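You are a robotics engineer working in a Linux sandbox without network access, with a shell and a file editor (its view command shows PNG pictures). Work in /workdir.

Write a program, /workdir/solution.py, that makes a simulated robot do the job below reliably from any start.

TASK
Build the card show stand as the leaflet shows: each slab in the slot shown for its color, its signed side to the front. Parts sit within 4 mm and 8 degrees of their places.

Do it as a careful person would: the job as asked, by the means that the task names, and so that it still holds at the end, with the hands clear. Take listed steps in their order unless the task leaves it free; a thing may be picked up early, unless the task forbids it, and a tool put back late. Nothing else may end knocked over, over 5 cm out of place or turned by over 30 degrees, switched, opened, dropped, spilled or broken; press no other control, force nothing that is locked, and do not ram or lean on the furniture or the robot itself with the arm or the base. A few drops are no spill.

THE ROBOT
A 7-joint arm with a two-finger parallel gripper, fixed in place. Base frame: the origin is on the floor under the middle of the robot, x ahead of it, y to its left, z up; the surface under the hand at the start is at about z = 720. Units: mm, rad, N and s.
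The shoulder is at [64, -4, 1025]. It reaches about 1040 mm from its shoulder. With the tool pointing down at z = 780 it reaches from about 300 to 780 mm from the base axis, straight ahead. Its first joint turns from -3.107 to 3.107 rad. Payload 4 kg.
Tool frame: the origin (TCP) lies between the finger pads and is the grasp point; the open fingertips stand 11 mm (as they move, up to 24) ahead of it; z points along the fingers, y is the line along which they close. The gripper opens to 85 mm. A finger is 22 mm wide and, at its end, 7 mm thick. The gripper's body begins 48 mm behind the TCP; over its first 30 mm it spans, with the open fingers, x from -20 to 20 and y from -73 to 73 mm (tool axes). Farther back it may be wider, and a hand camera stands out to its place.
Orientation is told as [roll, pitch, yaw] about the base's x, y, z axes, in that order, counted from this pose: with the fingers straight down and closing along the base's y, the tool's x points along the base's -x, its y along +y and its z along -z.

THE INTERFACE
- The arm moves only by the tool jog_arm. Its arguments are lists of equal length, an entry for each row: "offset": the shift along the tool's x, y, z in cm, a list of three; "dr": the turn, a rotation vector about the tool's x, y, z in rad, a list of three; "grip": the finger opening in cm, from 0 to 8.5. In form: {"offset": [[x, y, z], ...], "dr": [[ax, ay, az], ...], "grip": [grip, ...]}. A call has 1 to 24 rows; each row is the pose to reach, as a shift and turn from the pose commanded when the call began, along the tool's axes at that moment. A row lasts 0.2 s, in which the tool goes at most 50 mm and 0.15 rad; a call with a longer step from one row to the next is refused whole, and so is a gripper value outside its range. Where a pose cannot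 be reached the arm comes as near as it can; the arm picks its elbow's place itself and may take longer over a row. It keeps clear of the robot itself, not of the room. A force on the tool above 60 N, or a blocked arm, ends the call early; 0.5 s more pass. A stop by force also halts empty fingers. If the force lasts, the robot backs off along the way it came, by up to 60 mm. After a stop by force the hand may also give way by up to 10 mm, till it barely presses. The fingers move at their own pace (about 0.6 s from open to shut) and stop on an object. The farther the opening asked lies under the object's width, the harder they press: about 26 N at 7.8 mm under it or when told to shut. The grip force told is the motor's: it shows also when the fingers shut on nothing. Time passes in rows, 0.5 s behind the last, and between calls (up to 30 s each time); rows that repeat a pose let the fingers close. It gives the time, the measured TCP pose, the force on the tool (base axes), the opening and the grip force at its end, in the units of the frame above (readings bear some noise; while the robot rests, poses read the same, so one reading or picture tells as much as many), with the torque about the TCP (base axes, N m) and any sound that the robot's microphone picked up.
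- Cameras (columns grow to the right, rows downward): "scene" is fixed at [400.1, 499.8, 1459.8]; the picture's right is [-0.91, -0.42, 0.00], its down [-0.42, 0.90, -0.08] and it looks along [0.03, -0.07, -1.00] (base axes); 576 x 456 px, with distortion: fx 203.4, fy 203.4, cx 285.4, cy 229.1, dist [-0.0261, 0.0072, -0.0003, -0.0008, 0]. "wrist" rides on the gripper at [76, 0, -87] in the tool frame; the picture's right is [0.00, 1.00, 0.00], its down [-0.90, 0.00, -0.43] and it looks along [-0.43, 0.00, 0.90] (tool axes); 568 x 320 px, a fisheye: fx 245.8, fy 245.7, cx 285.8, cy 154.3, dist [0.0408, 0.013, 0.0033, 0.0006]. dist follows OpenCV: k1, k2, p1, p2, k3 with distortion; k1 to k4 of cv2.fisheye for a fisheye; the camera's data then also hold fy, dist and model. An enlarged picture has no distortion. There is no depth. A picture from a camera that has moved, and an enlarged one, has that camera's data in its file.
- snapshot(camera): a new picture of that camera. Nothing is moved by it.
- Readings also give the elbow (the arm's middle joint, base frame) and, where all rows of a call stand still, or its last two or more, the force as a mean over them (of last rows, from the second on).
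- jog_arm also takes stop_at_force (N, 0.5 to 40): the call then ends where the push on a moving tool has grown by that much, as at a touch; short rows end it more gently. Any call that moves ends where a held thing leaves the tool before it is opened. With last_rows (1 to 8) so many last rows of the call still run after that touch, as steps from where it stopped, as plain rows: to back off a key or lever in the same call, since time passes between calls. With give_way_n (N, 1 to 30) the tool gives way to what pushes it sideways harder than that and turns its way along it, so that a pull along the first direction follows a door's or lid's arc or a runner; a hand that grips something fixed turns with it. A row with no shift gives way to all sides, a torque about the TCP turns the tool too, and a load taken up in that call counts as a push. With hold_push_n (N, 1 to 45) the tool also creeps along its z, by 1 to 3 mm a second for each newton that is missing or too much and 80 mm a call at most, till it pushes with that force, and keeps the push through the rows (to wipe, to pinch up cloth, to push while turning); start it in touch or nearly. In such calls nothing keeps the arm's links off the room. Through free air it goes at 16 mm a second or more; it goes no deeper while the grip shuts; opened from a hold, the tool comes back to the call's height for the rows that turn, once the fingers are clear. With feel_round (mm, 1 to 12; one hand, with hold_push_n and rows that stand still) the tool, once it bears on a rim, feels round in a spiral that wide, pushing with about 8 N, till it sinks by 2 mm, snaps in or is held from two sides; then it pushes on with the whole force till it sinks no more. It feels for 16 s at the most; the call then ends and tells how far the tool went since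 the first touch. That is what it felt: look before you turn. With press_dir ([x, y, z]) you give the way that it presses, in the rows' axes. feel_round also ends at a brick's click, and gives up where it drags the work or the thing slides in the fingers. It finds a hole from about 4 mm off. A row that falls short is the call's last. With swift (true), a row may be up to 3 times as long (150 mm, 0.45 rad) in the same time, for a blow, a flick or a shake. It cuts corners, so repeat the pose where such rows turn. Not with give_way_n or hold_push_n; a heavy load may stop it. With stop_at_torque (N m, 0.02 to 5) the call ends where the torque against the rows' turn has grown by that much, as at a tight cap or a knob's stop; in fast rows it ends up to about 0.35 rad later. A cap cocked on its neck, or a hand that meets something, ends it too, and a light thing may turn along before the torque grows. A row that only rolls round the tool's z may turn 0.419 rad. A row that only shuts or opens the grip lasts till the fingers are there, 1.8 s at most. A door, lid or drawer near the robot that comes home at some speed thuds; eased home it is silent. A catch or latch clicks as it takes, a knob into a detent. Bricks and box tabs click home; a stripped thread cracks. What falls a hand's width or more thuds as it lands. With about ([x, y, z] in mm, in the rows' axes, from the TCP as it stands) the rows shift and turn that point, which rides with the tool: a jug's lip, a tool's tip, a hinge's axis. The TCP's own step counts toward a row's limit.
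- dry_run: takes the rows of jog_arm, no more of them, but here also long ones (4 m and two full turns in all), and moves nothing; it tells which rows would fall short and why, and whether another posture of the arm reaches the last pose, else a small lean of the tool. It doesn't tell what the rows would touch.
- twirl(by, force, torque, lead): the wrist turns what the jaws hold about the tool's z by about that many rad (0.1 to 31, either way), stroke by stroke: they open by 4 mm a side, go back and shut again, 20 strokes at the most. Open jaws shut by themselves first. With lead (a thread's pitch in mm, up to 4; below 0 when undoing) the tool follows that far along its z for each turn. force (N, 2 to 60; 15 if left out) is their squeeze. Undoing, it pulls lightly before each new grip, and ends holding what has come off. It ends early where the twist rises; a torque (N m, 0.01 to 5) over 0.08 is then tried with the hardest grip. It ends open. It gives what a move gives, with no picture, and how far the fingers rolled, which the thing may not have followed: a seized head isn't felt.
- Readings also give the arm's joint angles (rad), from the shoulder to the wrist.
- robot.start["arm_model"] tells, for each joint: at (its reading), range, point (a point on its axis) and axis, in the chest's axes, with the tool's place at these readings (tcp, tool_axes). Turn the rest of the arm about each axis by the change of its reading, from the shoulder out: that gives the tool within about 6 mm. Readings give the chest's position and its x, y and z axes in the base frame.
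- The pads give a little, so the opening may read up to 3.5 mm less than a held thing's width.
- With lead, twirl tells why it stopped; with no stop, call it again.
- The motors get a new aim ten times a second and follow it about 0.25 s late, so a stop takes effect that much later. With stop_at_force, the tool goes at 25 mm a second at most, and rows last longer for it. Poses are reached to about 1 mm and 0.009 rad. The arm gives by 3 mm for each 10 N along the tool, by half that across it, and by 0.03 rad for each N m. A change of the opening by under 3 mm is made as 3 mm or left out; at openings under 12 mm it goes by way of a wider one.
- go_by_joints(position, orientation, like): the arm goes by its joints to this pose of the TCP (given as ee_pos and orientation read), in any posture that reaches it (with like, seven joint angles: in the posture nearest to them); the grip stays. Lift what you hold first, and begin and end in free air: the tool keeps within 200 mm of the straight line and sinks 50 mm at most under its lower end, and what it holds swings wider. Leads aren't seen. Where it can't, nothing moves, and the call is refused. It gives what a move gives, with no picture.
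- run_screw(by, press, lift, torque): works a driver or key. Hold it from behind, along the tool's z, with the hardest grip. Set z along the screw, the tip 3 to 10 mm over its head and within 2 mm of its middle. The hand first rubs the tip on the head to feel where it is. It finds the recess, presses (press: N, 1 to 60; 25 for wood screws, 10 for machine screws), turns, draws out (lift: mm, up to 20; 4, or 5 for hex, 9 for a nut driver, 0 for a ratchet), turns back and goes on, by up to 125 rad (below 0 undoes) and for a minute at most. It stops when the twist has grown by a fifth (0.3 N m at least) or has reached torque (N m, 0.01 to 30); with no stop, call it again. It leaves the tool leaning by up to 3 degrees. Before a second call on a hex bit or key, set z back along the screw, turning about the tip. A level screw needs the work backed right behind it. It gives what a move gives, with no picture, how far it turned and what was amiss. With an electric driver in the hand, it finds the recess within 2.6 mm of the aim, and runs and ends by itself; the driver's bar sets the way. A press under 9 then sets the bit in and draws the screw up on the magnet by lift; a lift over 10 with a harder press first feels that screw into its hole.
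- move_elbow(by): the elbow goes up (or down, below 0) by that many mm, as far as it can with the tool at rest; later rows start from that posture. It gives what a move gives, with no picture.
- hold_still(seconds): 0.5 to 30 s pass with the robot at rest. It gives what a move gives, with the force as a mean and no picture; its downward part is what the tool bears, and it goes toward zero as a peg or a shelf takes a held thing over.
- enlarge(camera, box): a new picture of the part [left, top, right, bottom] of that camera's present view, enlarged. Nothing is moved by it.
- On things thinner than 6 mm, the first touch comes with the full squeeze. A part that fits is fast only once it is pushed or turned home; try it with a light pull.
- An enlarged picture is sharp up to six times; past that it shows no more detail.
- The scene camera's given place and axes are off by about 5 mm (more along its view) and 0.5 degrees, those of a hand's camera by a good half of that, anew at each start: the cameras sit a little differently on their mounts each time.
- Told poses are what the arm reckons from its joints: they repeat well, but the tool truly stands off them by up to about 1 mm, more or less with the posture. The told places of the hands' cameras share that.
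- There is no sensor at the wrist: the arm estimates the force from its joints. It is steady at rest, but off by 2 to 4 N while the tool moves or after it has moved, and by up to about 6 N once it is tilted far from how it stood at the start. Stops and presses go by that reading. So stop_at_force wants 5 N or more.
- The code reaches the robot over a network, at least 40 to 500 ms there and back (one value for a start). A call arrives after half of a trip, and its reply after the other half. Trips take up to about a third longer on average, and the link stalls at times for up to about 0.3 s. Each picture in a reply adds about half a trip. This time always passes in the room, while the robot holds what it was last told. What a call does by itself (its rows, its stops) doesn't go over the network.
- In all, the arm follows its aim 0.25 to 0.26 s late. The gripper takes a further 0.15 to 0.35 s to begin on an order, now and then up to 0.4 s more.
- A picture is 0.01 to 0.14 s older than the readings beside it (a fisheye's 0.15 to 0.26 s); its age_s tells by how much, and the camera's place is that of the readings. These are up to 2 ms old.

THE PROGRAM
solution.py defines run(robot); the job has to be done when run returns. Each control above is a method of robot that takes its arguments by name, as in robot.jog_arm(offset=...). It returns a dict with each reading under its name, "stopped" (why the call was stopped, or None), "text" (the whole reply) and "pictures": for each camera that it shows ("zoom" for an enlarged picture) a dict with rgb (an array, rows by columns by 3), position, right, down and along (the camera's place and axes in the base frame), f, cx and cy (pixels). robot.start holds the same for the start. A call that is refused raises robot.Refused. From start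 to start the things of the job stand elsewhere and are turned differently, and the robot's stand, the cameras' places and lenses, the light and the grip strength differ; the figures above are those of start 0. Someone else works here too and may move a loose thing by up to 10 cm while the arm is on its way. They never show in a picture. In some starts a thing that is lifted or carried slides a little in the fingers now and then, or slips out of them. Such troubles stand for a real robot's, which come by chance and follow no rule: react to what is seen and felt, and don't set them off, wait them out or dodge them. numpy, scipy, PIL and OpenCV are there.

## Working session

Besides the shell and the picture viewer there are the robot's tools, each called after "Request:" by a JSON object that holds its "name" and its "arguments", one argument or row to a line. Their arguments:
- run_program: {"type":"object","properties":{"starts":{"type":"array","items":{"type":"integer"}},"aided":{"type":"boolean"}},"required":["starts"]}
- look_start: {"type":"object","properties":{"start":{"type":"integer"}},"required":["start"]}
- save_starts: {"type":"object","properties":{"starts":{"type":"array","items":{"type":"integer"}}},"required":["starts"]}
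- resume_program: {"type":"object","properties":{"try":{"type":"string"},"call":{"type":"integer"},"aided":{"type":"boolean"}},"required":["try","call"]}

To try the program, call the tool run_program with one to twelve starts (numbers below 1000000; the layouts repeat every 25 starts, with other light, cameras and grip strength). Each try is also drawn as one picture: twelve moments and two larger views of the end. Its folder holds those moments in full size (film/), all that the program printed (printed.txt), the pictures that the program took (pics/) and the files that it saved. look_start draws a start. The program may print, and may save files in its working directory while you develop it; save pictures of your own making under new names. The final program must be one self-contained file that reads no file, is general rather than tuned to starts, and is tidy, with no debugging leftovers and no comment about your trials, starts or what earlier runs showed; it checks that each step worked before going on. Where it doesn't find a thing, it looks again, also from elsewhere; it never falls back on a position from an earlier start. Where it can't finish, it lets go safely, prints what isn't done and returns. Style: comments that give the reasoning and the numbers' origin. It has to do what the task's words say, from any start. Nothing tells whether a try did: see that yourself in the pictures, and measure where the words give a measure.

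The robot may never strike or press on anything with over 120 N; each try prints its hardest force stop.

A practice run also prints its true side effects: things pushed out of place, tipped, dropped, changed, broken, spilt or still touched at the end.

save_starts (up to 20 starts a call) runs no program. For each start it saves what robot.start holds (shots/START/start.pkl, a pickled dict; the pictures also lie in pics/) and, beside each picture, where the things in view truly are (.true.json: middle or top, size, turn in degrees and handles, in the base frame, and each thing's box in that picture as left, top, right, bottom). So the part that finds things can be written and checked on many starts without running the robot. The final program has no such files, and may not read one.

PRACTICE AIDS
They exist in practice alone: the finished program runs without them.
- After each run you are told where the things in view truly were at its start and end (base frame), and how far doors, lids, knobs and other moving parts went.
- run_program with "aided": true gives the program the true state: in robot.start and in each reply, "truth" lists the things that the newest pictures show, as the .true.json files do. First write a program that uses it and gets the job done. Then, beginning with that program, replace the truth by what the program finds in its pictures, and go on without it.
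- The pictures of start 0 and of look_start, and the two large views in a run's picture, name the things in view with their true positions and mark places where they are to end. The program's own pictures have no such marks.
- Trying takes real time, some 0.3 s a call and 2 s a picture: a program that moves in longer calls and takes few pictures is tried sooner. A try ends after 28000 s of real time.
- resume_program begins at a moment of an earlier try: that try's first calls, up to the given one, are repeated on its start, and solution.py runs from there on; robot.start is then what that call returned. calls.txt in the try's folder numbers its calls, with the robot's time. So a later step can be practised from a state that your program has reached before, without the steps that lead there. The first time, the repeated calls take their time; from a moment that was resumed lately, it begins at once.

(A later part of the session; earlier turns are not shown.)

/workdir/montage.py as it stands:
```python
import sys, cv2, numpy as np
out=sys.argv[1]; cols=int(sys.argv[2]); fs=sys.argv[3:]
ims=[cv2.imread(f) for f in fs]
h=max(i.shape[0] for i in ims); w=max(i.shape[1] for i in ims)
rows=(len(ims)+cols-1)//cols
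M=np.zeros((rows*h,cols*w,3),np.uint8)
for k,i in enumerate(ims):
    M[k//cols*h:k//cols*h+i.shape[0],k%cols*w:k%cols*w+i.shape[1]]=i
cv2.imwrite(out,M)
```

Request:
{"name": "run_program", "arguments": {
  "starts": [2,3,4,5,6,7,8,9,10,11],
  "aided": true
}}

```text
start 2: the program ran to its end; ended at 568 s after 381 calls; force stops 0; side effects: none; picture: runs/015_start2/film.png
truly, at the start (base frame, mm): display base middle [431.0, 270.0, 732.0], turned 141.0 degrees; short post middle [318.0, 532.0, 766.0], turned -41.0 degrees; short post middle [273.0, 572.0, 766.0], turned -41.0 degrees; slotted rail middle [208.0, 452.0, 751.0], turned -41.0 degrees; tall post middle [363.0, 492.0, 799.0], turned -41.0 degrees; tall post middle [228.0, 611.0, 799.0], turned -41.0 degrees; slotted rail middle [253.0, 503.0, 751.0], turned -41.0 degrees; autograph slab middle [739.0, 6.0, 794.0], turned -41.0 degrees; autograph slab middle [703.0, 124.0, 794.0], turned 139.0 degrees; autograph slab middle [696.0, -43.0, 794.0], turned 139.0 degrees; autograph slab middle [782.0, 55.0, 794.0], turned -41.0 degrees; autograph slab middle [618.0, 26.0, 794.0], turned -41.0 degrees; autograph slab middle [661.0, 75.0, 794.0], turned -41.0 degrees; foam block middle [252.0, 502.0, 730.0], turned -41.0 degrees
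truly, at the end (base frame, mm): display base middle [431.0, 270.0, 732.0], turned 141.0 degrees; short post middle [511.0, 205.0, 770.0], turned -39.0 degrees; short post middle [351.0, 335.0, 770.0], turned -39.0 degrees; slotted rail middle [395.0, 225.0, 870.0], turned -39.0 degrees; tall post middle [474.0, 160.0, 803.0], turned 51.0 degrees; tall post middle [315.0, 290.0, 803.0], turned 51.0 degrees; slotted rail middle [431.0, 269.0, 805.0], turned 141.0 degrees; autograph slab middle [502.0, 286.0, 797.0], turned 141.0 degrees; autograph slab middle [434.0, 342.0, 797.0], turned 141.0 degrees; autograph slab middle [465.0, 241.0, 869.0], turned 141.0 degrees; autograph slab middle [398.0, 296.0, 869.0], turned 141.0 degrees; autograph slab middle [426.0, 193.0, 934.0], turned 141.0 degrees; autograph slab middle [361.0, 252.0, 934.0], turned 141.0 degrees; foam block middle [252.0, 502.0, 730.0], turned -41.0 degrees
  568 #381 done, real 854 s, cpu 67 s

start 3: the program ran to its end; ended at 448 s after 268 calls; force stops 0; side effects: none; picture: runs/015_start3/film.png
truly, at the start (base frame, mm): display base middle [411.0, 347.0, 732.0], turned -159.0 degrees; short post middle [274.0, 612.0, 766.0], turned -48.0 degrees; short post middle [234.0, 657.0, 766.0], turned -48.0 degrees; slotted rail middle [155.0, 546.0, 751.0], turned -48.0 degrees; tall post middle [314.0, 568.0, 799.0], turned -48.0 degrees; tall post middle [194.0, 702.0, 799.0], turned -48.0 degrees; slotted rail middle [205.0, 591.0, 751.0], turned -48.0 degrees; autograph slab middle [683.0, 0.0, 794.0], turned -53.0 degrees; autograph slab middle [672.0, 122.0, 794.0], turned 127.0 degrees; autograph slab middle [632.0, -40.0, 794.0], turned 127.0 degrees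; autograph slab middle [735.0, 39.0, 794.0], turned -53.0 degrees; autograph slab middle [568.0, 43.0, 794.0], turned -53.0 degrees; autograph slab middle [620.0, 82.0, 794.0], turned -53.0 degrees; sorting block middle [652.0, 41.0, 734.0], turned -53.0 degrees
truly, at the end (base frame, mm): display base middle [411.0, 347.0, 732.0], turned -159.0 degrees; short post middle [506.0, 384.0, 770.0], turned 111.0 degrees; short post middle [315.0, 310.0, 770.0], turned -159.0 degrees; slotted rail middle [432.0, 293.0, 870.0], turned 21.0 degrees; tall post middle [528.0, 330.0, 803.0], turned -159.0 degrees; tall post middle [336.0, 256.0, 803.0], turned 111.0 degrees; slotted rail middle [410.0, 347.0, 805.0], turned 21.0 degrees; autograph slab middle [683.0, 0.0, 794.0], turned -52.0 degrees; autograph slab middle [675.0, 124.0, 794.0], turned 127.0 degrees; autograph slab middle [673.0, 76.0, 809.0], turned 128.0 degrees; autograph slab middle [738.0, 42.0, 794.0], turned -53.0 degrees; autograph slab middle [473.0, 309.0, 934.0], turned -159.0 degrees; autograph slab middle [391.0, 278.0, 934.0], turned -159.0 degrees; sorting block middle [652.0, 41.0, 734.0], turned -53.0 degrees
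  448 #268 TROUBLE in carry a move was cut short (stopped in row 13: the held thing left the tool; the commanded pose is now the measured one) [] w 0.0 F [-0.4, 2.0, -1.4] stopped in row 13: the held thing left t
ENDED a move was cut short (stopped in row 13: the held thing left the tool; the commanded pose is now the measured one)
  448 #268 done, real 692 s, cpu 57 s

start 4: the program ran to its end; ended at 301 s after 133 calls; force stops 0; side effects: riser post11 is still touched; picture: runs/015_start4/film.png
truly, at the start (base frame, mm): display base middle [515.0, 371.0, 732.0], turned 78.0 degrees; short post middle [347.0, 655.0, 766.0], turned -40.0 degrees; short post middle [301.0, 693.0, 766.0], turned -40.0 degrees; slotted rail middle [239.0, 572.0, 751.0], turned -40.0 degrees; tall post middle [393.0, 616.0, 799.0], turned -40.0 degrees; tall post middle [255.0, 731.0, 799.0], turned -40.0 degrees; slotted rail middle [282.0, 624.0, 751.0], turned -40.0 degrees; autograph slab middle [779.0, 87.0, 794.0], turned -41.0 degrees; autograph slab middle [743.0, 205.0, 794.0], turned 139.0 degrees; autograph slab middle [736.0, 38.0, 794.0], turned 139.0 degrees; autograph slab middle [821.0, 136.0, 794.0], turned -41.0 degrees; autograph slab middle [658.0, 107.0, 794.0], turned -41.0 degrees; autograph slab middle [700.0, 156.0, 794.0], turned -41.0 degrees; foam block middle [282.0, 623.0, 730.0], turned -40.0 degrees
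truly, at the end (base frame, mm): display base middle [515.0, 371.0, 732.0], turned 78.0 degrees; short post middle [494.0, 270.0, 770.0], turned -12.0 degrees; short post middle [535.0, 469.0, 962.0], turned 78.0 degrees; slotted rail middle [459.0, 383.0, 870.0], turned -102.0 degrees; tall post middle [437.0, 282.0, 803.0], turned -12.0 degrees; tall post middle [479.0, 483.0, 803.0], turned -12.0 degrees; slotted rail middle [282.0, 624.0, 751.0], turned -40.0 degrees; autograph slab middle [779.0, 87.0, 794.0], turned -41.0 degrees; autograph slab middle [743.0, 205.0, 794.0], turned 139.0 degrees; autograph slab middle [736.0, 38.0, 794.0], turned 139.0 degrees; autograph slab middle [821.0, 136.0, 794.0], turned -41.0 degrees; autograph slab middle [658.0, 107.0, 794.0], turned -41.0 degrees; autograph slab middle [700.0, 156.0, 794.0], turned -41.0 degrees; card show stand leaflet middle [831.0, 553.0, 853.0], turned -57.0 degrees; foam block middle [282.0, 623.0, 730.0], turned -40.0 degrees
  300 #133 TROUBLE in carry the right short post can't be put in as it is held [np.float64(0.98)] w 19.9 F [0.8, -3.1, 1.8] 
ENDED the right short post can't be put in as it is held
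  300 #133 done, real 440 s, cpu 33 s

start 5: the program ran to its end; ended at 634 s after 405 calls; force stops 0; side effects: none; picture: runs/015_start5/film.png
truly, at the start (base frame, mm): display base middle [455.0, 338.0, 732.0], turned 163.0 degrees; short post middle [279.0, 594.0, 766.0], turned -43.0 degrees; short post middle [236.0, 635.0, 766.0], turned -43.0 degrees; slotted rail middle [167.0, 517.0, 751.0], turned -43.0 degrees; tall post middle [323.0, 553.0, 799.0], turned -43.0 degrees; tall post middle [192.0, 676.0, 799.0], turned -43.0 degrees; slotted rail middle [213.0, 567.0, 751.0], turned -43.0 degrees; autograph slab middle [687.0, 45.0, 794.0], turned -42.0 degrees; autograph slab middle [653.0, 163.0, 794.0], turned 138.0 degrees; autograph slab middle [644.0, -4.0, 794.0], turned 138.0 degrees; autograph slab middle [731.0, 93.0, 794.0], turned -42.0 degrees; autograph slab middle [566.0, 66.0, 794.0], turned -42.0 degrees; autograph slab middle [610.0, 114.0, 794.0], turned -42.0 degrees; sorting block middle [648.0, 80.0, 734.0], turned -42.0 degrees
truly, at the end (base frame, mm): display base middle [455.0, 338.0, 732.0], turned 163.0 degrees; short post middle [554.0, 308.0, 770.0], turned 73.0 degrees; short post middle [357.0, 368.0, 770.0], turned 163.0 degrees; slotted rail middle [439.0, 282.0, 870.0], turned -17.0 degrees; tall post middle [537.0, 252.0, 803.0], turned 73.0 degrees; tall post middle [340.0, 313.0, 803.0], turned 73.0 degrees; slotted rail middle [456.0, 338.0, 805.0], turned -17.0 degrees; autograph slab middle [514.0, 380.0, 797.0], turned 163.0 degrees; autograph slab middle [430.0, 406.0, 797.0], turned 163.0 degrees; autograph slab middle [498.0, 325.0, 869.0], turned 163.0 degrees;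 autograph slab middle [415.0, 350.0, 869.0], turned 163.0 degrees; autograph slab middle [481.0, 270.0, 934.0], turned 163.0 degrees; autograph slab middle [397.0, 295.0, 934.0], turned 163.0 degrees; foam block middle [212.0, 566.0, 730.0], turned -43.0 degrees
  634 #405 done, real 889 s, cpu 76 s

start 6: the program ran to its end; ended at 595 s after 333 calls; force stops 0; side effects: none; picture: runs/015_start6/film.png
truly, at the start (base frame, mm): display base middle [442.0, 325.0, 732.0], turned 138.0 degrees; short post middle [304.0, 631.0, 766.0], turned -32.0 degrees; short post middle [253.0, 662.0, 766.0], turned -32.0 degrees; slotted rail middle [208.0, 534.0, 751.0], turned -32.0 degrees; tall post middle [355.0, 599.0, 799.0], turned -32.0 degrees; tall post middle [202.0, 694.0, 799.0], turned -32.0 degrees; slotted rail middle [244.0, 591.0, 751.0], turned -32.0 degrees; autograph slab middle [688.0, 76.0, 794.0], turned -68.0 degrees; autograph slab middle [708.0, 197.0, 794.0], turned 112.0 degrees; autograph slab middle [628.0, 51.0, 794.0], turned 112.0 degrees; autograph slab middle [748.0, 101.0, 794.0], turned -68.0 degrees; autograph slab middle [588.0, 147.0, 794.0], turned -68.0 degrees; autograph slab middle [648.0, 172.0, 794.0], turned -68.0 degrees; sorting block middle [668.0, 124.0, 734.0], turned -68.0 degrees
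truly, at the end (base frame, mm): display base middle [442.0, 326.0, 732.0], turned 138.0 degrees; short post middle [519.0, 257.0, 770.0], turned 48.0 degrees; short post middle [365.0, 394.0, 770.0], turned 48.0 degrees; slotted rail middle [404.0, 282.0, 870.0], turned -42.0 degrees; tall post middle [480.0, 214.0, 803.0], turned 48.0 degrees; tall post middle [326.0, 351.0, 803.0], turned 48.0 degrees; slotted rail middle [442.0, 326.0, 805.0], turned -42.0 degrees; autograph slab middle [513.0, 339.0, 797.0], turned 138.0 degrees; autograph slab middle [447.0, 398.0, 797.0], turned 138.0 degrees; autograph slab middle [474.0, 296.0, 869.0], turned 138.0 degrees; autograph slab middle [409.0, 354.0, 869.0], turned 138.0 degrees; autograph slab middle [437.0, 253.0, 934.0], turned 138.0 degrees; autograph slab middle [371.0, 312.0, 934.0], turned 138.0 degrees; foam block middle [244.0, 591.0, 730.0], turned -32.0 degrees
  595 #333 done, real 867 s, cpu 71 s

start 7: the program ran to its end; ended at 530 s after 333 calls; force stops 0; side effects: none; picture: runs/015_start7/film.png
truly, at the start (base frame, mm): display base middle [556.0, 391.0, 732.0], turned -34.0 degrees; short post middle [362.0, 630.0, 766.0], turned -40.0 degrees; short post middle [316.0, 669.0, 766.0], turned -40.0 degrees; slotted rail middle [253.0, 548.0, 751.0], turned -40.0 degrees; tall post middle [407.0, 591.0, 799.0], turned -40.0 degrees; tall post middle [270.0, 707.0, 799.0], turned -40.0 degrees; slotted rail middle [297.0, 600.0, 751.0], turned -40.0 degrees; autograph slab middle [745.0, 119.0, 794.0], turned -39.0 degrees; autograph slab middle [704.0, 235.0, 794.0], turned 141.0 degrees; autograph slab middle [704.0, 69.0, 794.0], turned 141.0 degrees;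 autograph slab middle [785.0, 170.0, 794.0], turned -39.0 degrees; autograph slab middle [623.0, 134.0, 794.0], turned -39.0 degrees; autograph slab middle [664.0, 184.0, 794.0], turned -39.0 degrees; sorting block middle [704.0, 152.0, 734.0], turned -39.0 degrees
truly, at the end (base frame, mm): display base middle [556.0, 391.0, 732.0], turned -34.0 degrees; short post middle [470.0, 448.0, 770.0], turned -124.0 degrees; short post middle [641.0, 334.0, 770.0], turned -124.0 degrees; slotted rail middle [589.0, 439.0, 870.0], turned -34.0 degrees; tall post middle [503.0, 496.0, 803.0], turned -124.0 degrees; tall post middle [674.0, 382.0, 803.0], turned -34.0 degrees; slotted rail middle [556.0, 392.0, 805.0], turned -34.0 degrees; autograph slab middle [487.0, 368.0, 797.0], turned -34.0 degrees; autograph slab middle [560.0, 319.0, 797.0], turned -34.0 degrees; autograph slab middle [519.0, 416.0, 869.0], turned -34.0 degrees; autograph slab middle [590.0, 365.0, 869.0], turned -34.0 degrees; autograph slab middle [553.0, 464.0, 934.0], turned -34.0 degrees; autograph slab middle [625.0, 415.0, 934.0], turned -34.0 degrees; sorting block middle [704.0, 152.0, 734.0], turned -39.0 degrees
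  530 #333 done, real 782 s, cpu 54 s

start 8: the program ran to its end; ended at 682 s after 434 calls; force stops 0; side effects: riser slab red is still touched; picture: runs/015_start8/film.png
truly, at the start (base frame, mm): display base middle [445.0, 320.0, 732.0], turned -147.0 degrees; short post middle [274.0, 600.0, 766.0], turned -49.0 degrees; short post middle [235.0, 646.0, 766.0], turned -49.0 degrees; slotted rail middle [153.0, 536.0, 751.0], turned -49.0 degrees; tall post middle [313.0, 555.0, 799.0], turned -49.0 degrees; tall post middle [196.0, 691.0, 799.0], turned -49.0 degrees; slotted rail middle [205.0, 581.0, 751.0], turned -49.0 degrees; autograph slab middle [677.0, 37.0, 794.0], turned -42.0 degrees; autograph slab middle [642.0, 154.0, 794.0], turned 138.0 degrees; autograph slab middle [633.0, -12.0, 794.0], turned 138.0 degrees; autograph slab middle [720.0, 85.0, 794.0], turned -42.0 degrees; autograph slab middle [556.0, 57.0, 794.0], turned -42.0 degrees; autograph slab middle [599.0, 105.0, 794.0], turned -42.0 degrees; foam block middle [204.0, 580.0, 730.0], turned -49.0 degrees
truly, at the end (base frame, mm): display base middle [445.0, 320.0, 732.0], turned -147.0 degrees; short post middle [531.0, 376.0, 770.0], turned -57.0 degrees; short post middle [360.0, 263.0, 770.0], turned -147.0 degrees; slotted rail middle [477.0, 272.0, 870.0], turned 33.0 degrees; tall post middle [564.0, 328.0, 803.0], turned -147.0 degrees; tall post middle [391.0, 215.0, 803.0], turned 123.0 degrees; slotted rail middle [446.0, 320.0, 805.0], turned 33.0 degrees; autograph slab middle [450.0, 398.0, 818.0], turned -146.0 degrees; autograph slab middle [642.0, 154.0, 794.0], turned 138.0 degrees; autograph slab middle [483.0, 344.0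, 869.0], turned -147.0 degrees; autograph slab middle [408.0, 295.0, 869.0], turned -147.0 degrees; autograph slab middle [515.0, 296.0, 934.0], turned -147.0 degrees; autograph slab middle [441.0, 248.0, 934.0], turned -147.0 degrees; card show stand leaflet middle [670.0, 534.0, 853.0], turned -39.0 degrees; foam block middle [204.0, 580.0, 730.0], turned -49.0 degrees; sorting block middle [638.0, 71.0, 734.0], turned -42.0 degrees
  682 #434 TROUBLE in insert the red slab does not go in [np.float64(0.89)] w 6.4 F [1.1, 0.1, 0.2] 
ENDED the red slab does not go in
  682 #434 done, real 989 s, cpu 62 s

start 9: the program ran to its end; ended at 561 s after 363 calls; force stops 0; side effects: riser slab red is still touched; picture: runs/015_start9/film.png
truly, at the start (base frame, mm): display base middle [439.0, 334.0, 732.0], turned -61.0 degrees; short post middle [278.0, 600.0, 766.0], turned -49.0 degrees; short post middle [239.0, 646.0, 766.0], turned -49.0 degrees; slotted rail middle [158.0, 537.0, 751.0], turned -49.0 degrees; tall post middle [317.0, 555.0, 799.0], turned -49.0 degrees; tall post middle [200.0, 691.0, 799.0], turned -49.0 degrees; slotted rail middle [209.0, 581.0, 751.0], turned -49.0 degrees; autograph slab middle [666.0, 11.0, 794.0], turned -65.0 degrees; autograph slab middle [682.0, 133.0, 794.0], turned 115.0 degrees; autograph slab middle [607.0, -16.0, 794.0], turned 115.0 degrees; autograph slab middle [725.0, 39.0, 794.0], turned -65.0 degrees; autograph slab middle [564.0, 79.0, 794.0], turned -65.0 degrees; autograph slab middle [623.0, 106.0, 794.0], turned -65.0 degrees; foam block middle [209.0, 580.0, 730.0], turned -49.0 degrees
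truly, at the end (base frame, mm): display base middle [438.0, 332.0, 732.0], turned -60.0 degrees; short post middle [386.0, 421.0, 770.0], turned -150.0 degrees; short post middle [490.0, 242.0, 770.0], turned -60.0 degrees; slotted rail middle [488.0, 361.0, 870.0], turned 120.0 degrees; tall post middle [436.0, 450.0, 803.0], turned -150.0 degrees; tall post middle [539.0, 272.0, 803.0], turned -150.0 degrees; slotted rail middle [438.0, 332.0, 805.0], turned -60.0 degrees; autograph slab middle [358.0, 343.0, 821.0], turned -61.0 degrees; autograph slab middle [682.0, 133.0, 794.0], turned 115.0 degrees; autograph slab middle [416.0, 371.0, 869.0], turned -60.0 degrees; autograph slab middle [460.0, 294.0, 869.0], turned -60.0 degrees; autograph slab middle [465.0, 399.0, 934.0], turned -60.0 degrees; autograph slab middle [510.0, 323.0, 934.0], turned -59.0 degrees; foam block middle [209.0, 580.0, 730.0], turned -49.0 degrees; sorting block middle [644.0, 59.0, 734.0], turned -65.0 degrees
  560 #363 TROUBLE in insert the red slab does not go in [] w 6.4 F [-0.8, -0.5, -1.6] 
ENDED the red slab does not go in
  560 #363 done, real 861 s, cpu 75 s

start 10: the program ran to its end; ended at 154 s after 66 calls; force stops 0; side effects: none; picture: runs/015_start10/film.png
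truly, at the start (base frame, mm): display base middle [437.0, 305.0, 732.0], turned -42.0 degrees; short post middle [273.0, 591.0, 766.0], turned -48.0 degrees; short post middle [233.0, 636.0, 766.0], turned -48.0 degrees; slotted rail middle [154.0, 524.0, 751.0], turned -48.0 degrees; tall post middle [313.0, 546.0, 799.0], turned -48.0 degrees; tall post middle [193.0, 680.0, 799.0], turned -48.0 degrees; slotted rail middle [204.0, 570.0, 751.0], turned -48.0 degrees; autograph slab middle [685.0, 60.0, 794.0], turned -39.0 degrees; autograph slab middle [646.0, 177.0, 794.0], turned 141.0 degrees; autograph slab middle [644.0, 10.0, 794.0], turned 141.0 degrees; autograph slab middle [726.0, 111.0, 794.0], turned -39.0 degrees; autograph slab middle [563.0, 76.0, 794.0], turned -39.0 degrees; autograph slab middle [605.0, 127.0, 794.0], turned -39.0 degrees; foam block middle [204.0, 569.0, 730.0], turned -48.0 degrees
truly, at the end (base frame, mm): display base middle [437.0, 305.0, 732.0], turned -42.0 degrees; short post middle [273.0, 591.0, 766.0], turned -48.0 degrees; short post middle [233.0, 636.0, 766.0], turned -48.0 degrees; slotted rail middle [154.0, 524.0, 751.0], turned -48.0 degrees; tall post middle [399.0, 417.0, 803.0], turned -132.0 degrees; tall post middle [451.0, 504.0, 793.0], turned -91.0 degrees; slotted rail middle [204.0, 570.0, 751.0], turned -48.0 degrees; autograph slab middle [685.0, 60.0, 794.0], turned -39.0 degrees; autograph slab middle [646.0, 177.0, 794.0], turned 141.0 degrees; autograph slab middle [644.0, 10.0, 794.0], turned 141.0 degrees; autograph slab middle [726.0, 111.0, 794.0], turned -39.0 degrees; autograph slab middle [563.0, 76.0, 794.0], turned -39.0 degrees; autograph slab middle [605.0, 127.0, 794.0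], turned -39.0 degrees; card show stand leaflet middle [700.0, 510.0, 853.0], turned -51.0 degrees; foam block middle [204.0, 569.0, 730.0], turned -48.0 degrees
  154 #66 TROUBLE in carry a move was cut short (stopped in row 11: the held thing left the tool; the commanded pose is now the measured one) [] w 0.0 F [0.2, -0.7, 1.7] stopped in row 11: the held thing left t
ENDED a move was cut short (stopped in row 11: the held thing left the tool; the commanded pose is now the measured one)
  154 #66 done, real 289 s, cpu 38 s

start 11: the program ran to its end; ended at 152 s after 64 calls; force stops 0; side effects: none; picture: runs/015_start11/film.png
truly, at the start (base frame, mm): display base middle [424.0, 350.0, 732.0], turned -99.0 degrees; short post middle [280.0, 588.0, 766.0], turned -48.0 degrees; short post middle [240.0, 633.0, 766.0], turned -48.0 degrees; slotted rail middle [161.0, 522.0, 751.0], turned -48.0 degrees; tall post middle [320.0, 544.0, 799.0], turned -48.0 degrees; tall post middle [200.0, 678.0, 799.0], turned -48.0 degrees; slotted rail middle [212.0, 567.0, 751.0], turned -48.0 degrees; autograph slab middle [624.0, 52.0, 794.0], turned -46.0 degrees; autograph slab middle [598.0, 172.0, 794.0], turned 134.0 degrees; autograph slab middle [577.0, 7.0, 794.0], turned 134.0 degrees; autograph slab middle [671.0, 97.0, 794.0], turned -46.0 degrees; autograph slab middle [505.0, 82.0, 794.0], turned -46.0 degrees; autograph slab middle [552.0, 127.0, 794.0], turned -46.0 degrees; foam block middle [211.0, 567.0, 730.0], turned -48.0 degrees
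truly, at the end (base frame, mm): display base middle [424.0, 350.0, 732.0], turned -99.0 degrees; short post middle [280.0, 588.0, 766.0], turned -48.0 degrees; short post middle [240.0, 633.0, 766.0], turned -48.0 degrees; slotted rail middle [161.0, 522.0, 751.0], turned -48.0 degrees; tall post middle [497.0, 442.0, 803.0], turned 171.0 degrees; tall post middle [484.0, 307.0, 754.0], turned -147.0 degrees; slotted rail middle [212.0, 567.0, 751.0], turned -48.0 degrees; autograph slab middle [598.0, 172.0, 794.0], turned 134.0 degrees; autograph slab middle [577.0, 7.0, 794.0], turned 134.0 degrees; autograph slab middle [671.0, 97.0, 794.0], turned -46.0 degrees; sorting block middle [588.0, 90.0, 734.0], turned -46.0 degrees; foam block middle [211.0, 567.0, 730.0], turned -48.0 degrees
  152 #64 TROUBLE in carry a move was cut short (stopped in row 7: the held thing left the tool; the commanded pose is now the measured one) [] w 0.0 F [0.4, -0.9, 0.0] stopped in row 7: the held thing left th
ENDED a move was cut short (stopped in row 7: the held thing left the tool; the commanded pose is now the measured one)
  152 #64 done, real 301 s, cpu 45 s
```

```bash
cd /workdir; for s in 3 10 11 4; do echo == $s; grep -v 'pic' runs/015_start$s/trace.txt | tail -7 | cut -c1-190; done; python3 montage.py pics/m.png 2 runs/015_start3/film/$(ls runs/015_start3/film | tail -1) runs/015_start10/film/$(ls runs/015_start10/film | tail -1) runs/015_start11/film/$(ls runs/015_start11/film | tail -1); ls runs/015_start3/film; tail -5 runs/015_start3/calls.txt | cut -c1-300
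```

```text
== 3
  411 #245 see_joint held [-0.  -0.3 -0.1] [0 0 1] stand [-0.1 -0.5  0.1] [-1  0  0] [1.0, 1.0, 0.9, 0.84]
  419 #252 insert off [ 1.   0.2 -0.3] F [-1.7  1.9  0. ] None 
  424 #256 see_built purple slab [-0.2 -0.7 -0.1] [-5 -3  1] [0.96, 1.0]
  433 #259 see_loose green slab [-0.7  0.1  0. ] [ 0  0 13] [1.0]
  448 #268   cut short stopped in row 13: the held thing left the tool; the command F [-0.4  2.  -1.4] w 0.0 [ 48.7 328.5  26.3] [ 54  16 953] []
  448 #268 TROUBLE in carry a move was cut short (stopped in row 13: the held thing left the tool; the commanded pose is now the measured one) [] w 0.0 F [-0.4, 2.0, -1.4] stopped in row 13:
  448 #268 done, real 692 s, cpu 57 s
== 10
  115 #46 see_joint held [ 0.4 -0.3  0. ] [ 0 -1  0] stand [ 0.  -0.1  0. ] [0 0 0] [0.96, 0.93, 0.97]
  124 #51 insert off [-0.5  0.1 -0.6] F [0.2 0.3 1.6] None 
  127 #54 see_built left tall post [-0.3  0.5 -0.4] [1 3 2] [0.97]
  137 #57 see_loose right tall post [-0.1  0.  -0. ] [ 0 -1 -1] [0.99]
  154 #66   cut short stopped in row 11: the held thing left the tool; the command F [ 0.2 -0.7  1.7] w 0.0 [243.3  90.4 -24.9] [ -67   25 -729] []
  154 #66 TROUBLE in carry a move was cut short (stopped in row 11: the held thing left the tool; the commanded pose is now the measured one) [] w 0.0 F [0.2, -0.7, 1.7] stopped in row 11: t
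  154 #66 done, real 289 s, cpu 38 s
== 11
  109 #42 see_joint held [-0.1 -0.  -0.2] [0 1 0] stand [-0.3 -0.2  0.1] [ 0  0 -2] [0.99, 1.0, 1.0]
  118 #47 insert off [-0.1  0.5  0.1] F [ 0.8 -0.9  3.2] None 
  121 #50 see_built left tall post [ 0.3  0.1 -0.2] [ 0  3 -3] [0.99]
  133 #54 see_loose right tall post [-0.3 -0.2  0.5] [  0   1 -31] [0.99]
  152 #64   cut short stopped in row 7: the held thing left the tool; the commande F [ 0.4 -0.9  0. ] w 0.0 [ 86.1 -22.9  -8.9] [ -20   37 -497] []
  152 #64 TROUBLE in carry a move was cut short (stopped in row 7: the held thing left the tool; the commanded pose is now the measured one) [] w 0.0 F [0.4, -0.9, 0.0] stopped in row 7: the
  152 #64 done, real 301 s, cpu 45 s
== 4
  247 #109 see_joint held [0.4 0.4 0.2] [ 0 -1  0] stand [-0.3  0.   0.3] [ 1  1 -1] [0.91, 0.91, 0.98]
  257 #114 insert off [ 0.6  0.1 -0.5] F [-2.2 -1.   0.9] None 
  260 #117 see_built left short post [ 0.1 -0.6 -0.7] [ 0 -3 -2] [1.0, 1.0]
  273 #121 see_loose right short post [0.3 0.1 0.8] [0 1 5] [1.0]
  300 #133 see_joint held [-0.7  0.6 -0.1] [  1 -30   0] stand [ 0.1 -1.   0.2] [ 0 -1  0] [0.91, 0.98]
  300 #133 TROUBLE in carry the right short post can't be put in as it is held [np.float64(0.98)] w 19.9 F [0.8, -3.1, 1.8] 
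  300 #133 done, real 440 s, cpu 33 s
00_0s.png
01_22s.png
02_80s.png
03_103s.png
04_124s.png
05_149s.png
06_190s.png
07_226s.png
08_267s.png
09_316s.png
10_394s.png
11_448s.png
264 440.5 s jog_arm
265 442.2 s jog_arm
266 442.3 s enlarge
267 444.4 s jog_arm
268 448.1 s jog_arm
```

```bash
cd /workdir && python3 - <<'E'
import cv2,numpy as np
ims=[cv2.imread(f'runs/015_start{s}/film.png')[600:] for s in (3,10,11)]
cv2.imwrite('pics/m.png',np.vstack(ims))
E
```

```text
(no output)
```

View /workdir/pics/m.png

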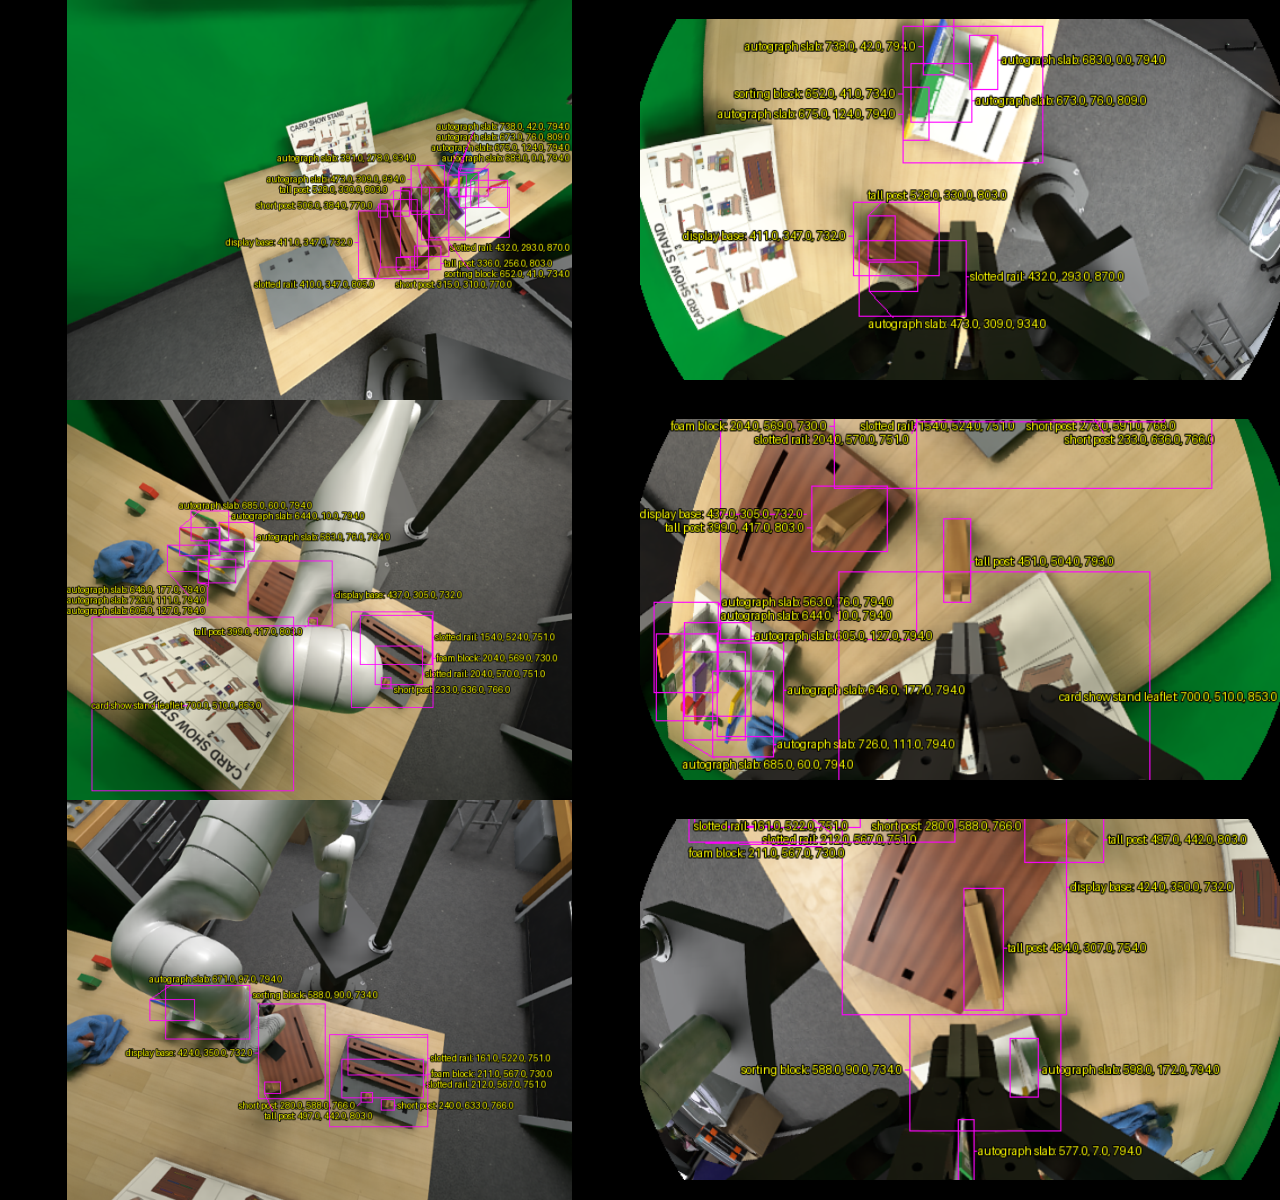

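```bash
cd /workdir && for s in 8 9; do echo == $s; grep -v 'pic' runs/015_start$s/trace.txt | awk '/see_loose red/{f=1} f' | cut -c1-170 | sed 's/stopped in row/row/; s/the force on the tool changed by as much a*s*//' ; done; for s in 2 3 4 5 6 7 8 9; do echo == $s; grep -v pic runs/015_start$s/trace.txt | awk '/see_loose/{n=$4" "$5; c=0} /cut short/{c++} /see_built/{if(c>0) print n,c; }'; grep see_built runs/015_start$s/trace.txt | grep slab | awk '{printf "%s ", $0}' | grep -o 'slab [^]]*] [^]]*]' | tr '\n' ' '; echo; done
```

```text
== 8
  580 #351 see_loose red slab [-0.1 -0.   0.2] [ 0  0 -6] [1.0]
  600 #362 see_joint held [-1.2  0.6 -2. ] [ 1 -7  0] stand [-0.1  0.2  0.1] [ 1  1 -1] [0.86, 0.86]
  605 #365 carry roll 0.08/0.17 depth 14.9 q [585.62   1.13  -0.31] 
  605 #366 see_joint held [0.1 0.1 0.1] [ 0  0 -1] stand [-0.4 -0.6  0.5] [-2  1  0] [0.98, 0.98, 0.88]
  614 #373   cut short row 10:  F [1.  2.2 1.8] w 6.4 [ 0.4  0.  -3.2] [ 0 -5  0] []
  615 #375 see_joint held [-0.2 -0.3 -0.1] [-1  0  1] stand [-0.2 -0.3 -0. ] [-1  1  1] [0.98, 0.98, 0.87]
  624 #382   cut short row 10:  F [-0.6  0.4  1. ] w 6.4 [ 0.4  0.3 -4.5] [ 0 -6 -2] []
  626 #384 see_joint held [-0.2  0.   0. ] [-1  1 -1] stand [-0.1  0.1  0.1] [-1  1  0] [0.98, 0.98, 0.86]
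  631 #388   cut short row 10:  F [0.6 0.4 2.3] w 6.4 [ 0.9 -0.2 -4. ] [-2 -4 -1] []
  632 #390 see_joint held [ 0.  -0.2 -0.3] [-1  1  1] stand [ 0.1  0.2 -0.2] [0 0 0] [0.98, 0.95, 0.88]
  640 #397   cut short row 4:  F [ 0.5 -0.1 -0.1] w 6.4 [  0.3   0.8 -16.4] [ 0 -5  0] []
  642 #399 see_joint held [ 0.1 -0.  -0.1] [0 0 0] stand [ 0.1 -0.4 -0.2] [-1  0  0] [0.98, 0.98, 0.85]
  651 #406   cut short row 10:  F [-1.2 -1.3  2.5] w 6.4 [ 0.2  0.2 -4.1] [-1 -7  0] []
  652 #408 see_joint held [ 0.1 -0.   0.1] [-1  0 -1] stand [ 0.   0.1 -0.1] [-1  0  0] [0.98, 0.98, 0.86]
  662 #417 see_joint held [ 0.   0.3 -0.2] [ 1  0 -1] stand [-0.   0.1  0. ] [0 0 0] [0.98, 0.98, 0.84]
  671 #424   cut short row 10:  F [1.3 0.1 1.1] w 6.4 [ 2.2  0.2 -5.1] [4 1 0] []
  673 #426 see_joint held [-0.3 -0.4 -0. ] [-1  2  0] stand [ 0.  -0.2  0.1] [-1  0  0] [0.98, 0.98, 0.89]
  680 #433   cut short row 4:  F [-0.7 -2.3  2.3] w 6.4 [ -0.4   0.3 -18.1] [ 4 -4  0] []
  682 #434 TROUBLE in insert the red slab does not go in [np.float64(0.89)] w 6.4 F [1.1, 0.1, 0.2] 
  682 #434 done, real 989 s, cpu 62 s
== 9
  479 #280 see_loose red slab [0.3 0.2 0.4] [ 1  0 -6] [0.86]
  496 #290 see_joint held [ 0.1 -0.2  0.4] [0 1 0] stand [-0.7  0.4 -0.1] [-1  1  2] [1.0, 1.0, 0.8]
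  500 #293 carry roll 0.11/0.17 depth 11.2 q [445.64   0.72   1.17] 
  500 #294 see_joint held [-8.5  0.2 -1.7] [  1 171   0] stand [ 0.5  0.6 -0. ] [1 0 1] [0.81, 0.9, 0.9]
  508 #303 see_joint held [ 1.9 -0.3 -0.5] [  0 -18   0] stand [ 0.2 -0.6 -0.1] [0 0 1] [0.88, 0.87]
  515 #310   cut short row 8:  F [ 0.1 -0.4  2.9] w 6.4 [-1.7  0.5 -3.2] [ 2 -4  2] []
  516 #312 see_joint held [ 0.1 -0.1  0.1] [0 0 0] stand [ 0.1 -0.3  0.1] [ 0 -1 -2] [0.93, 0.93, 0.88]
  522 #319   cut short row 8:  F [ 0.4 -0.8  2.9] w 6.4 [-0.4 -0.  -3.4] [ 2 -2  1] []
  524 #321 see_joint held [-0.2 -0.3  0. ] [0 0 0] stand [0.  0.1 0.1] [0 0 0] [0.96, 0.96, 0.86]
  530 #328   cut short row 8:  F [0.8 0.6 2.4] w 6.4 [-0.   0.  -3.1] [ 2 -2  1] []
  532 #330 see_joint held [-2.6 -0.1  0.8] [-1 18  0] stand [0.2 0.1 0.1] [ 0 -1 -1] [0.96, 0.87]
  538 #337   cut short row 8:  F [-0.2  0.1  2.7] w 6.4 [ 0.3 -0.3 -3. ] [  5 -10  -4] []
  540 #339 see_joint held [-3.6 -0.3  1.3] [-3 18 -3] stand [-0.2 -0.   0.1] [0 0 0] [0.96, 0.88]
  546 #346   cut short row 7:  F [0.5 0.6 0.5] w 6.4 [-0.7  1.3 -5. ] [ 5 -9 -1] []
  547 #348 see_joint held [ 0. -0.  0.] [-1  0  0] stand [ 0.3 -0.5 -0.1] [0 0 4] [0.89, 0.91, 0.84]
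  552 #353   cut short row 7:  F [ 0.9 -0.5 -0.7] w 6.4 [-1.  -0.1 -4.7] [10 -9  0] []
  553 #355 see_joint held [0.2 0.  0. ] [ 0 -1 -3] stand [-0.2 -0.2  0.1] [0 0 1] [0.94, 0.93, 0.86]
  559 #362   cut short row 8:  F [ 0.4  0.1 -1.5] w 6.4 [-1.6  0.2 -4.7] [ 6 -7 -2] []
  560 #363 TROUBLE in insert the red slab does not go in [] w 6.4 F [-0.8, -0.5, -1.6] 
  560 #363 done, real 861 s, cpu 75 s
== 2
purple slab 2
blue slab 2
red slab 2
slab [-0.2 -0.1  0.3] [ 1 -1  3] slab [-0.2 -0.1  0. ] [-2 -4  1] slab [0.7 0.4 0.1] [ 1 -3  4] slab [-0.  -0.4 -0.1] [-4 -3  6] slab [-0.8  0.5  4.6] [ 9 -5 -3] slab [-0.4  0.1  1.5] [ 2 -6 -5] 
== 3
right short 4
purple slab 2
slab [-0.  -0.5  0.6] [-6 -1 -6] slab [-0.2 -0.7 -0.1] [-5 -3  1] 
== 4

== 5
orange slab 2
blue slab 2
red slab 6
slab [-0.3 -0.1  0.6] [-1 -5 -5] slab [-0.3 -0.1  0.1] [-1 -4  1] slab [ 0.7  0.4 -0.2] [-13  -2  -6] slab [-0.2  1.9 -0.2] [-4 -8  8] slab [-0.   0.4  1.5] [ 3  3 -1] slab [-0.1  0.1  1.2] [ 0  3 -4] 
== 6
blue slab 1
slab [-0.2  1.   2.1] [ 7 -8  4] slab [-0.1  0.1  0.3] [4 0 3] slab [-0.5  0.5  4.3] [11  0 -5] slab [0.2 0.4 4.2] [13  2  3] slab [-0.3  0.6 -0.8] [  2  -2 -11] slab [-0.2 -0.1  5.4] [ 0 -4 -4] 
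== 7
green slab 2
slab [ 0.3  0.6 -0.9] [ 8  1 -6] slab [-0.   0.   0.5] [ 4 -7 -2] slab [-0.3  0.3 -0. ] [ 2 -8 -3] slab [ 0.7  0.4 -0.5] [55 -8  1] slab [-0.1  0.8 -3.6] [ 4  3 -4] slab [0.2 0.7 2.2] [5 0 3] 
== 8
orange slab 6
blue slab 3
slab [-0.2 -0.3  0.2] [-6 -7 -9] slab [-0.2 -0.5 -0.3] [-5  0 -1] slab [-0.1  0.1 -0.1] [ 1 -5  0] slab [-0.2  0.9 -0.2] [8 8 1] 
== 9
slab [-0.2  0.7  0.7] [ 2  0 -1] slab [ 0.1  0.4 -0.1] [-2 -1  4] slab [-0.4  0.5  4.4] [  6 -10  -6] slab [0.1 0.6 3. ] [5 5 4] 
```

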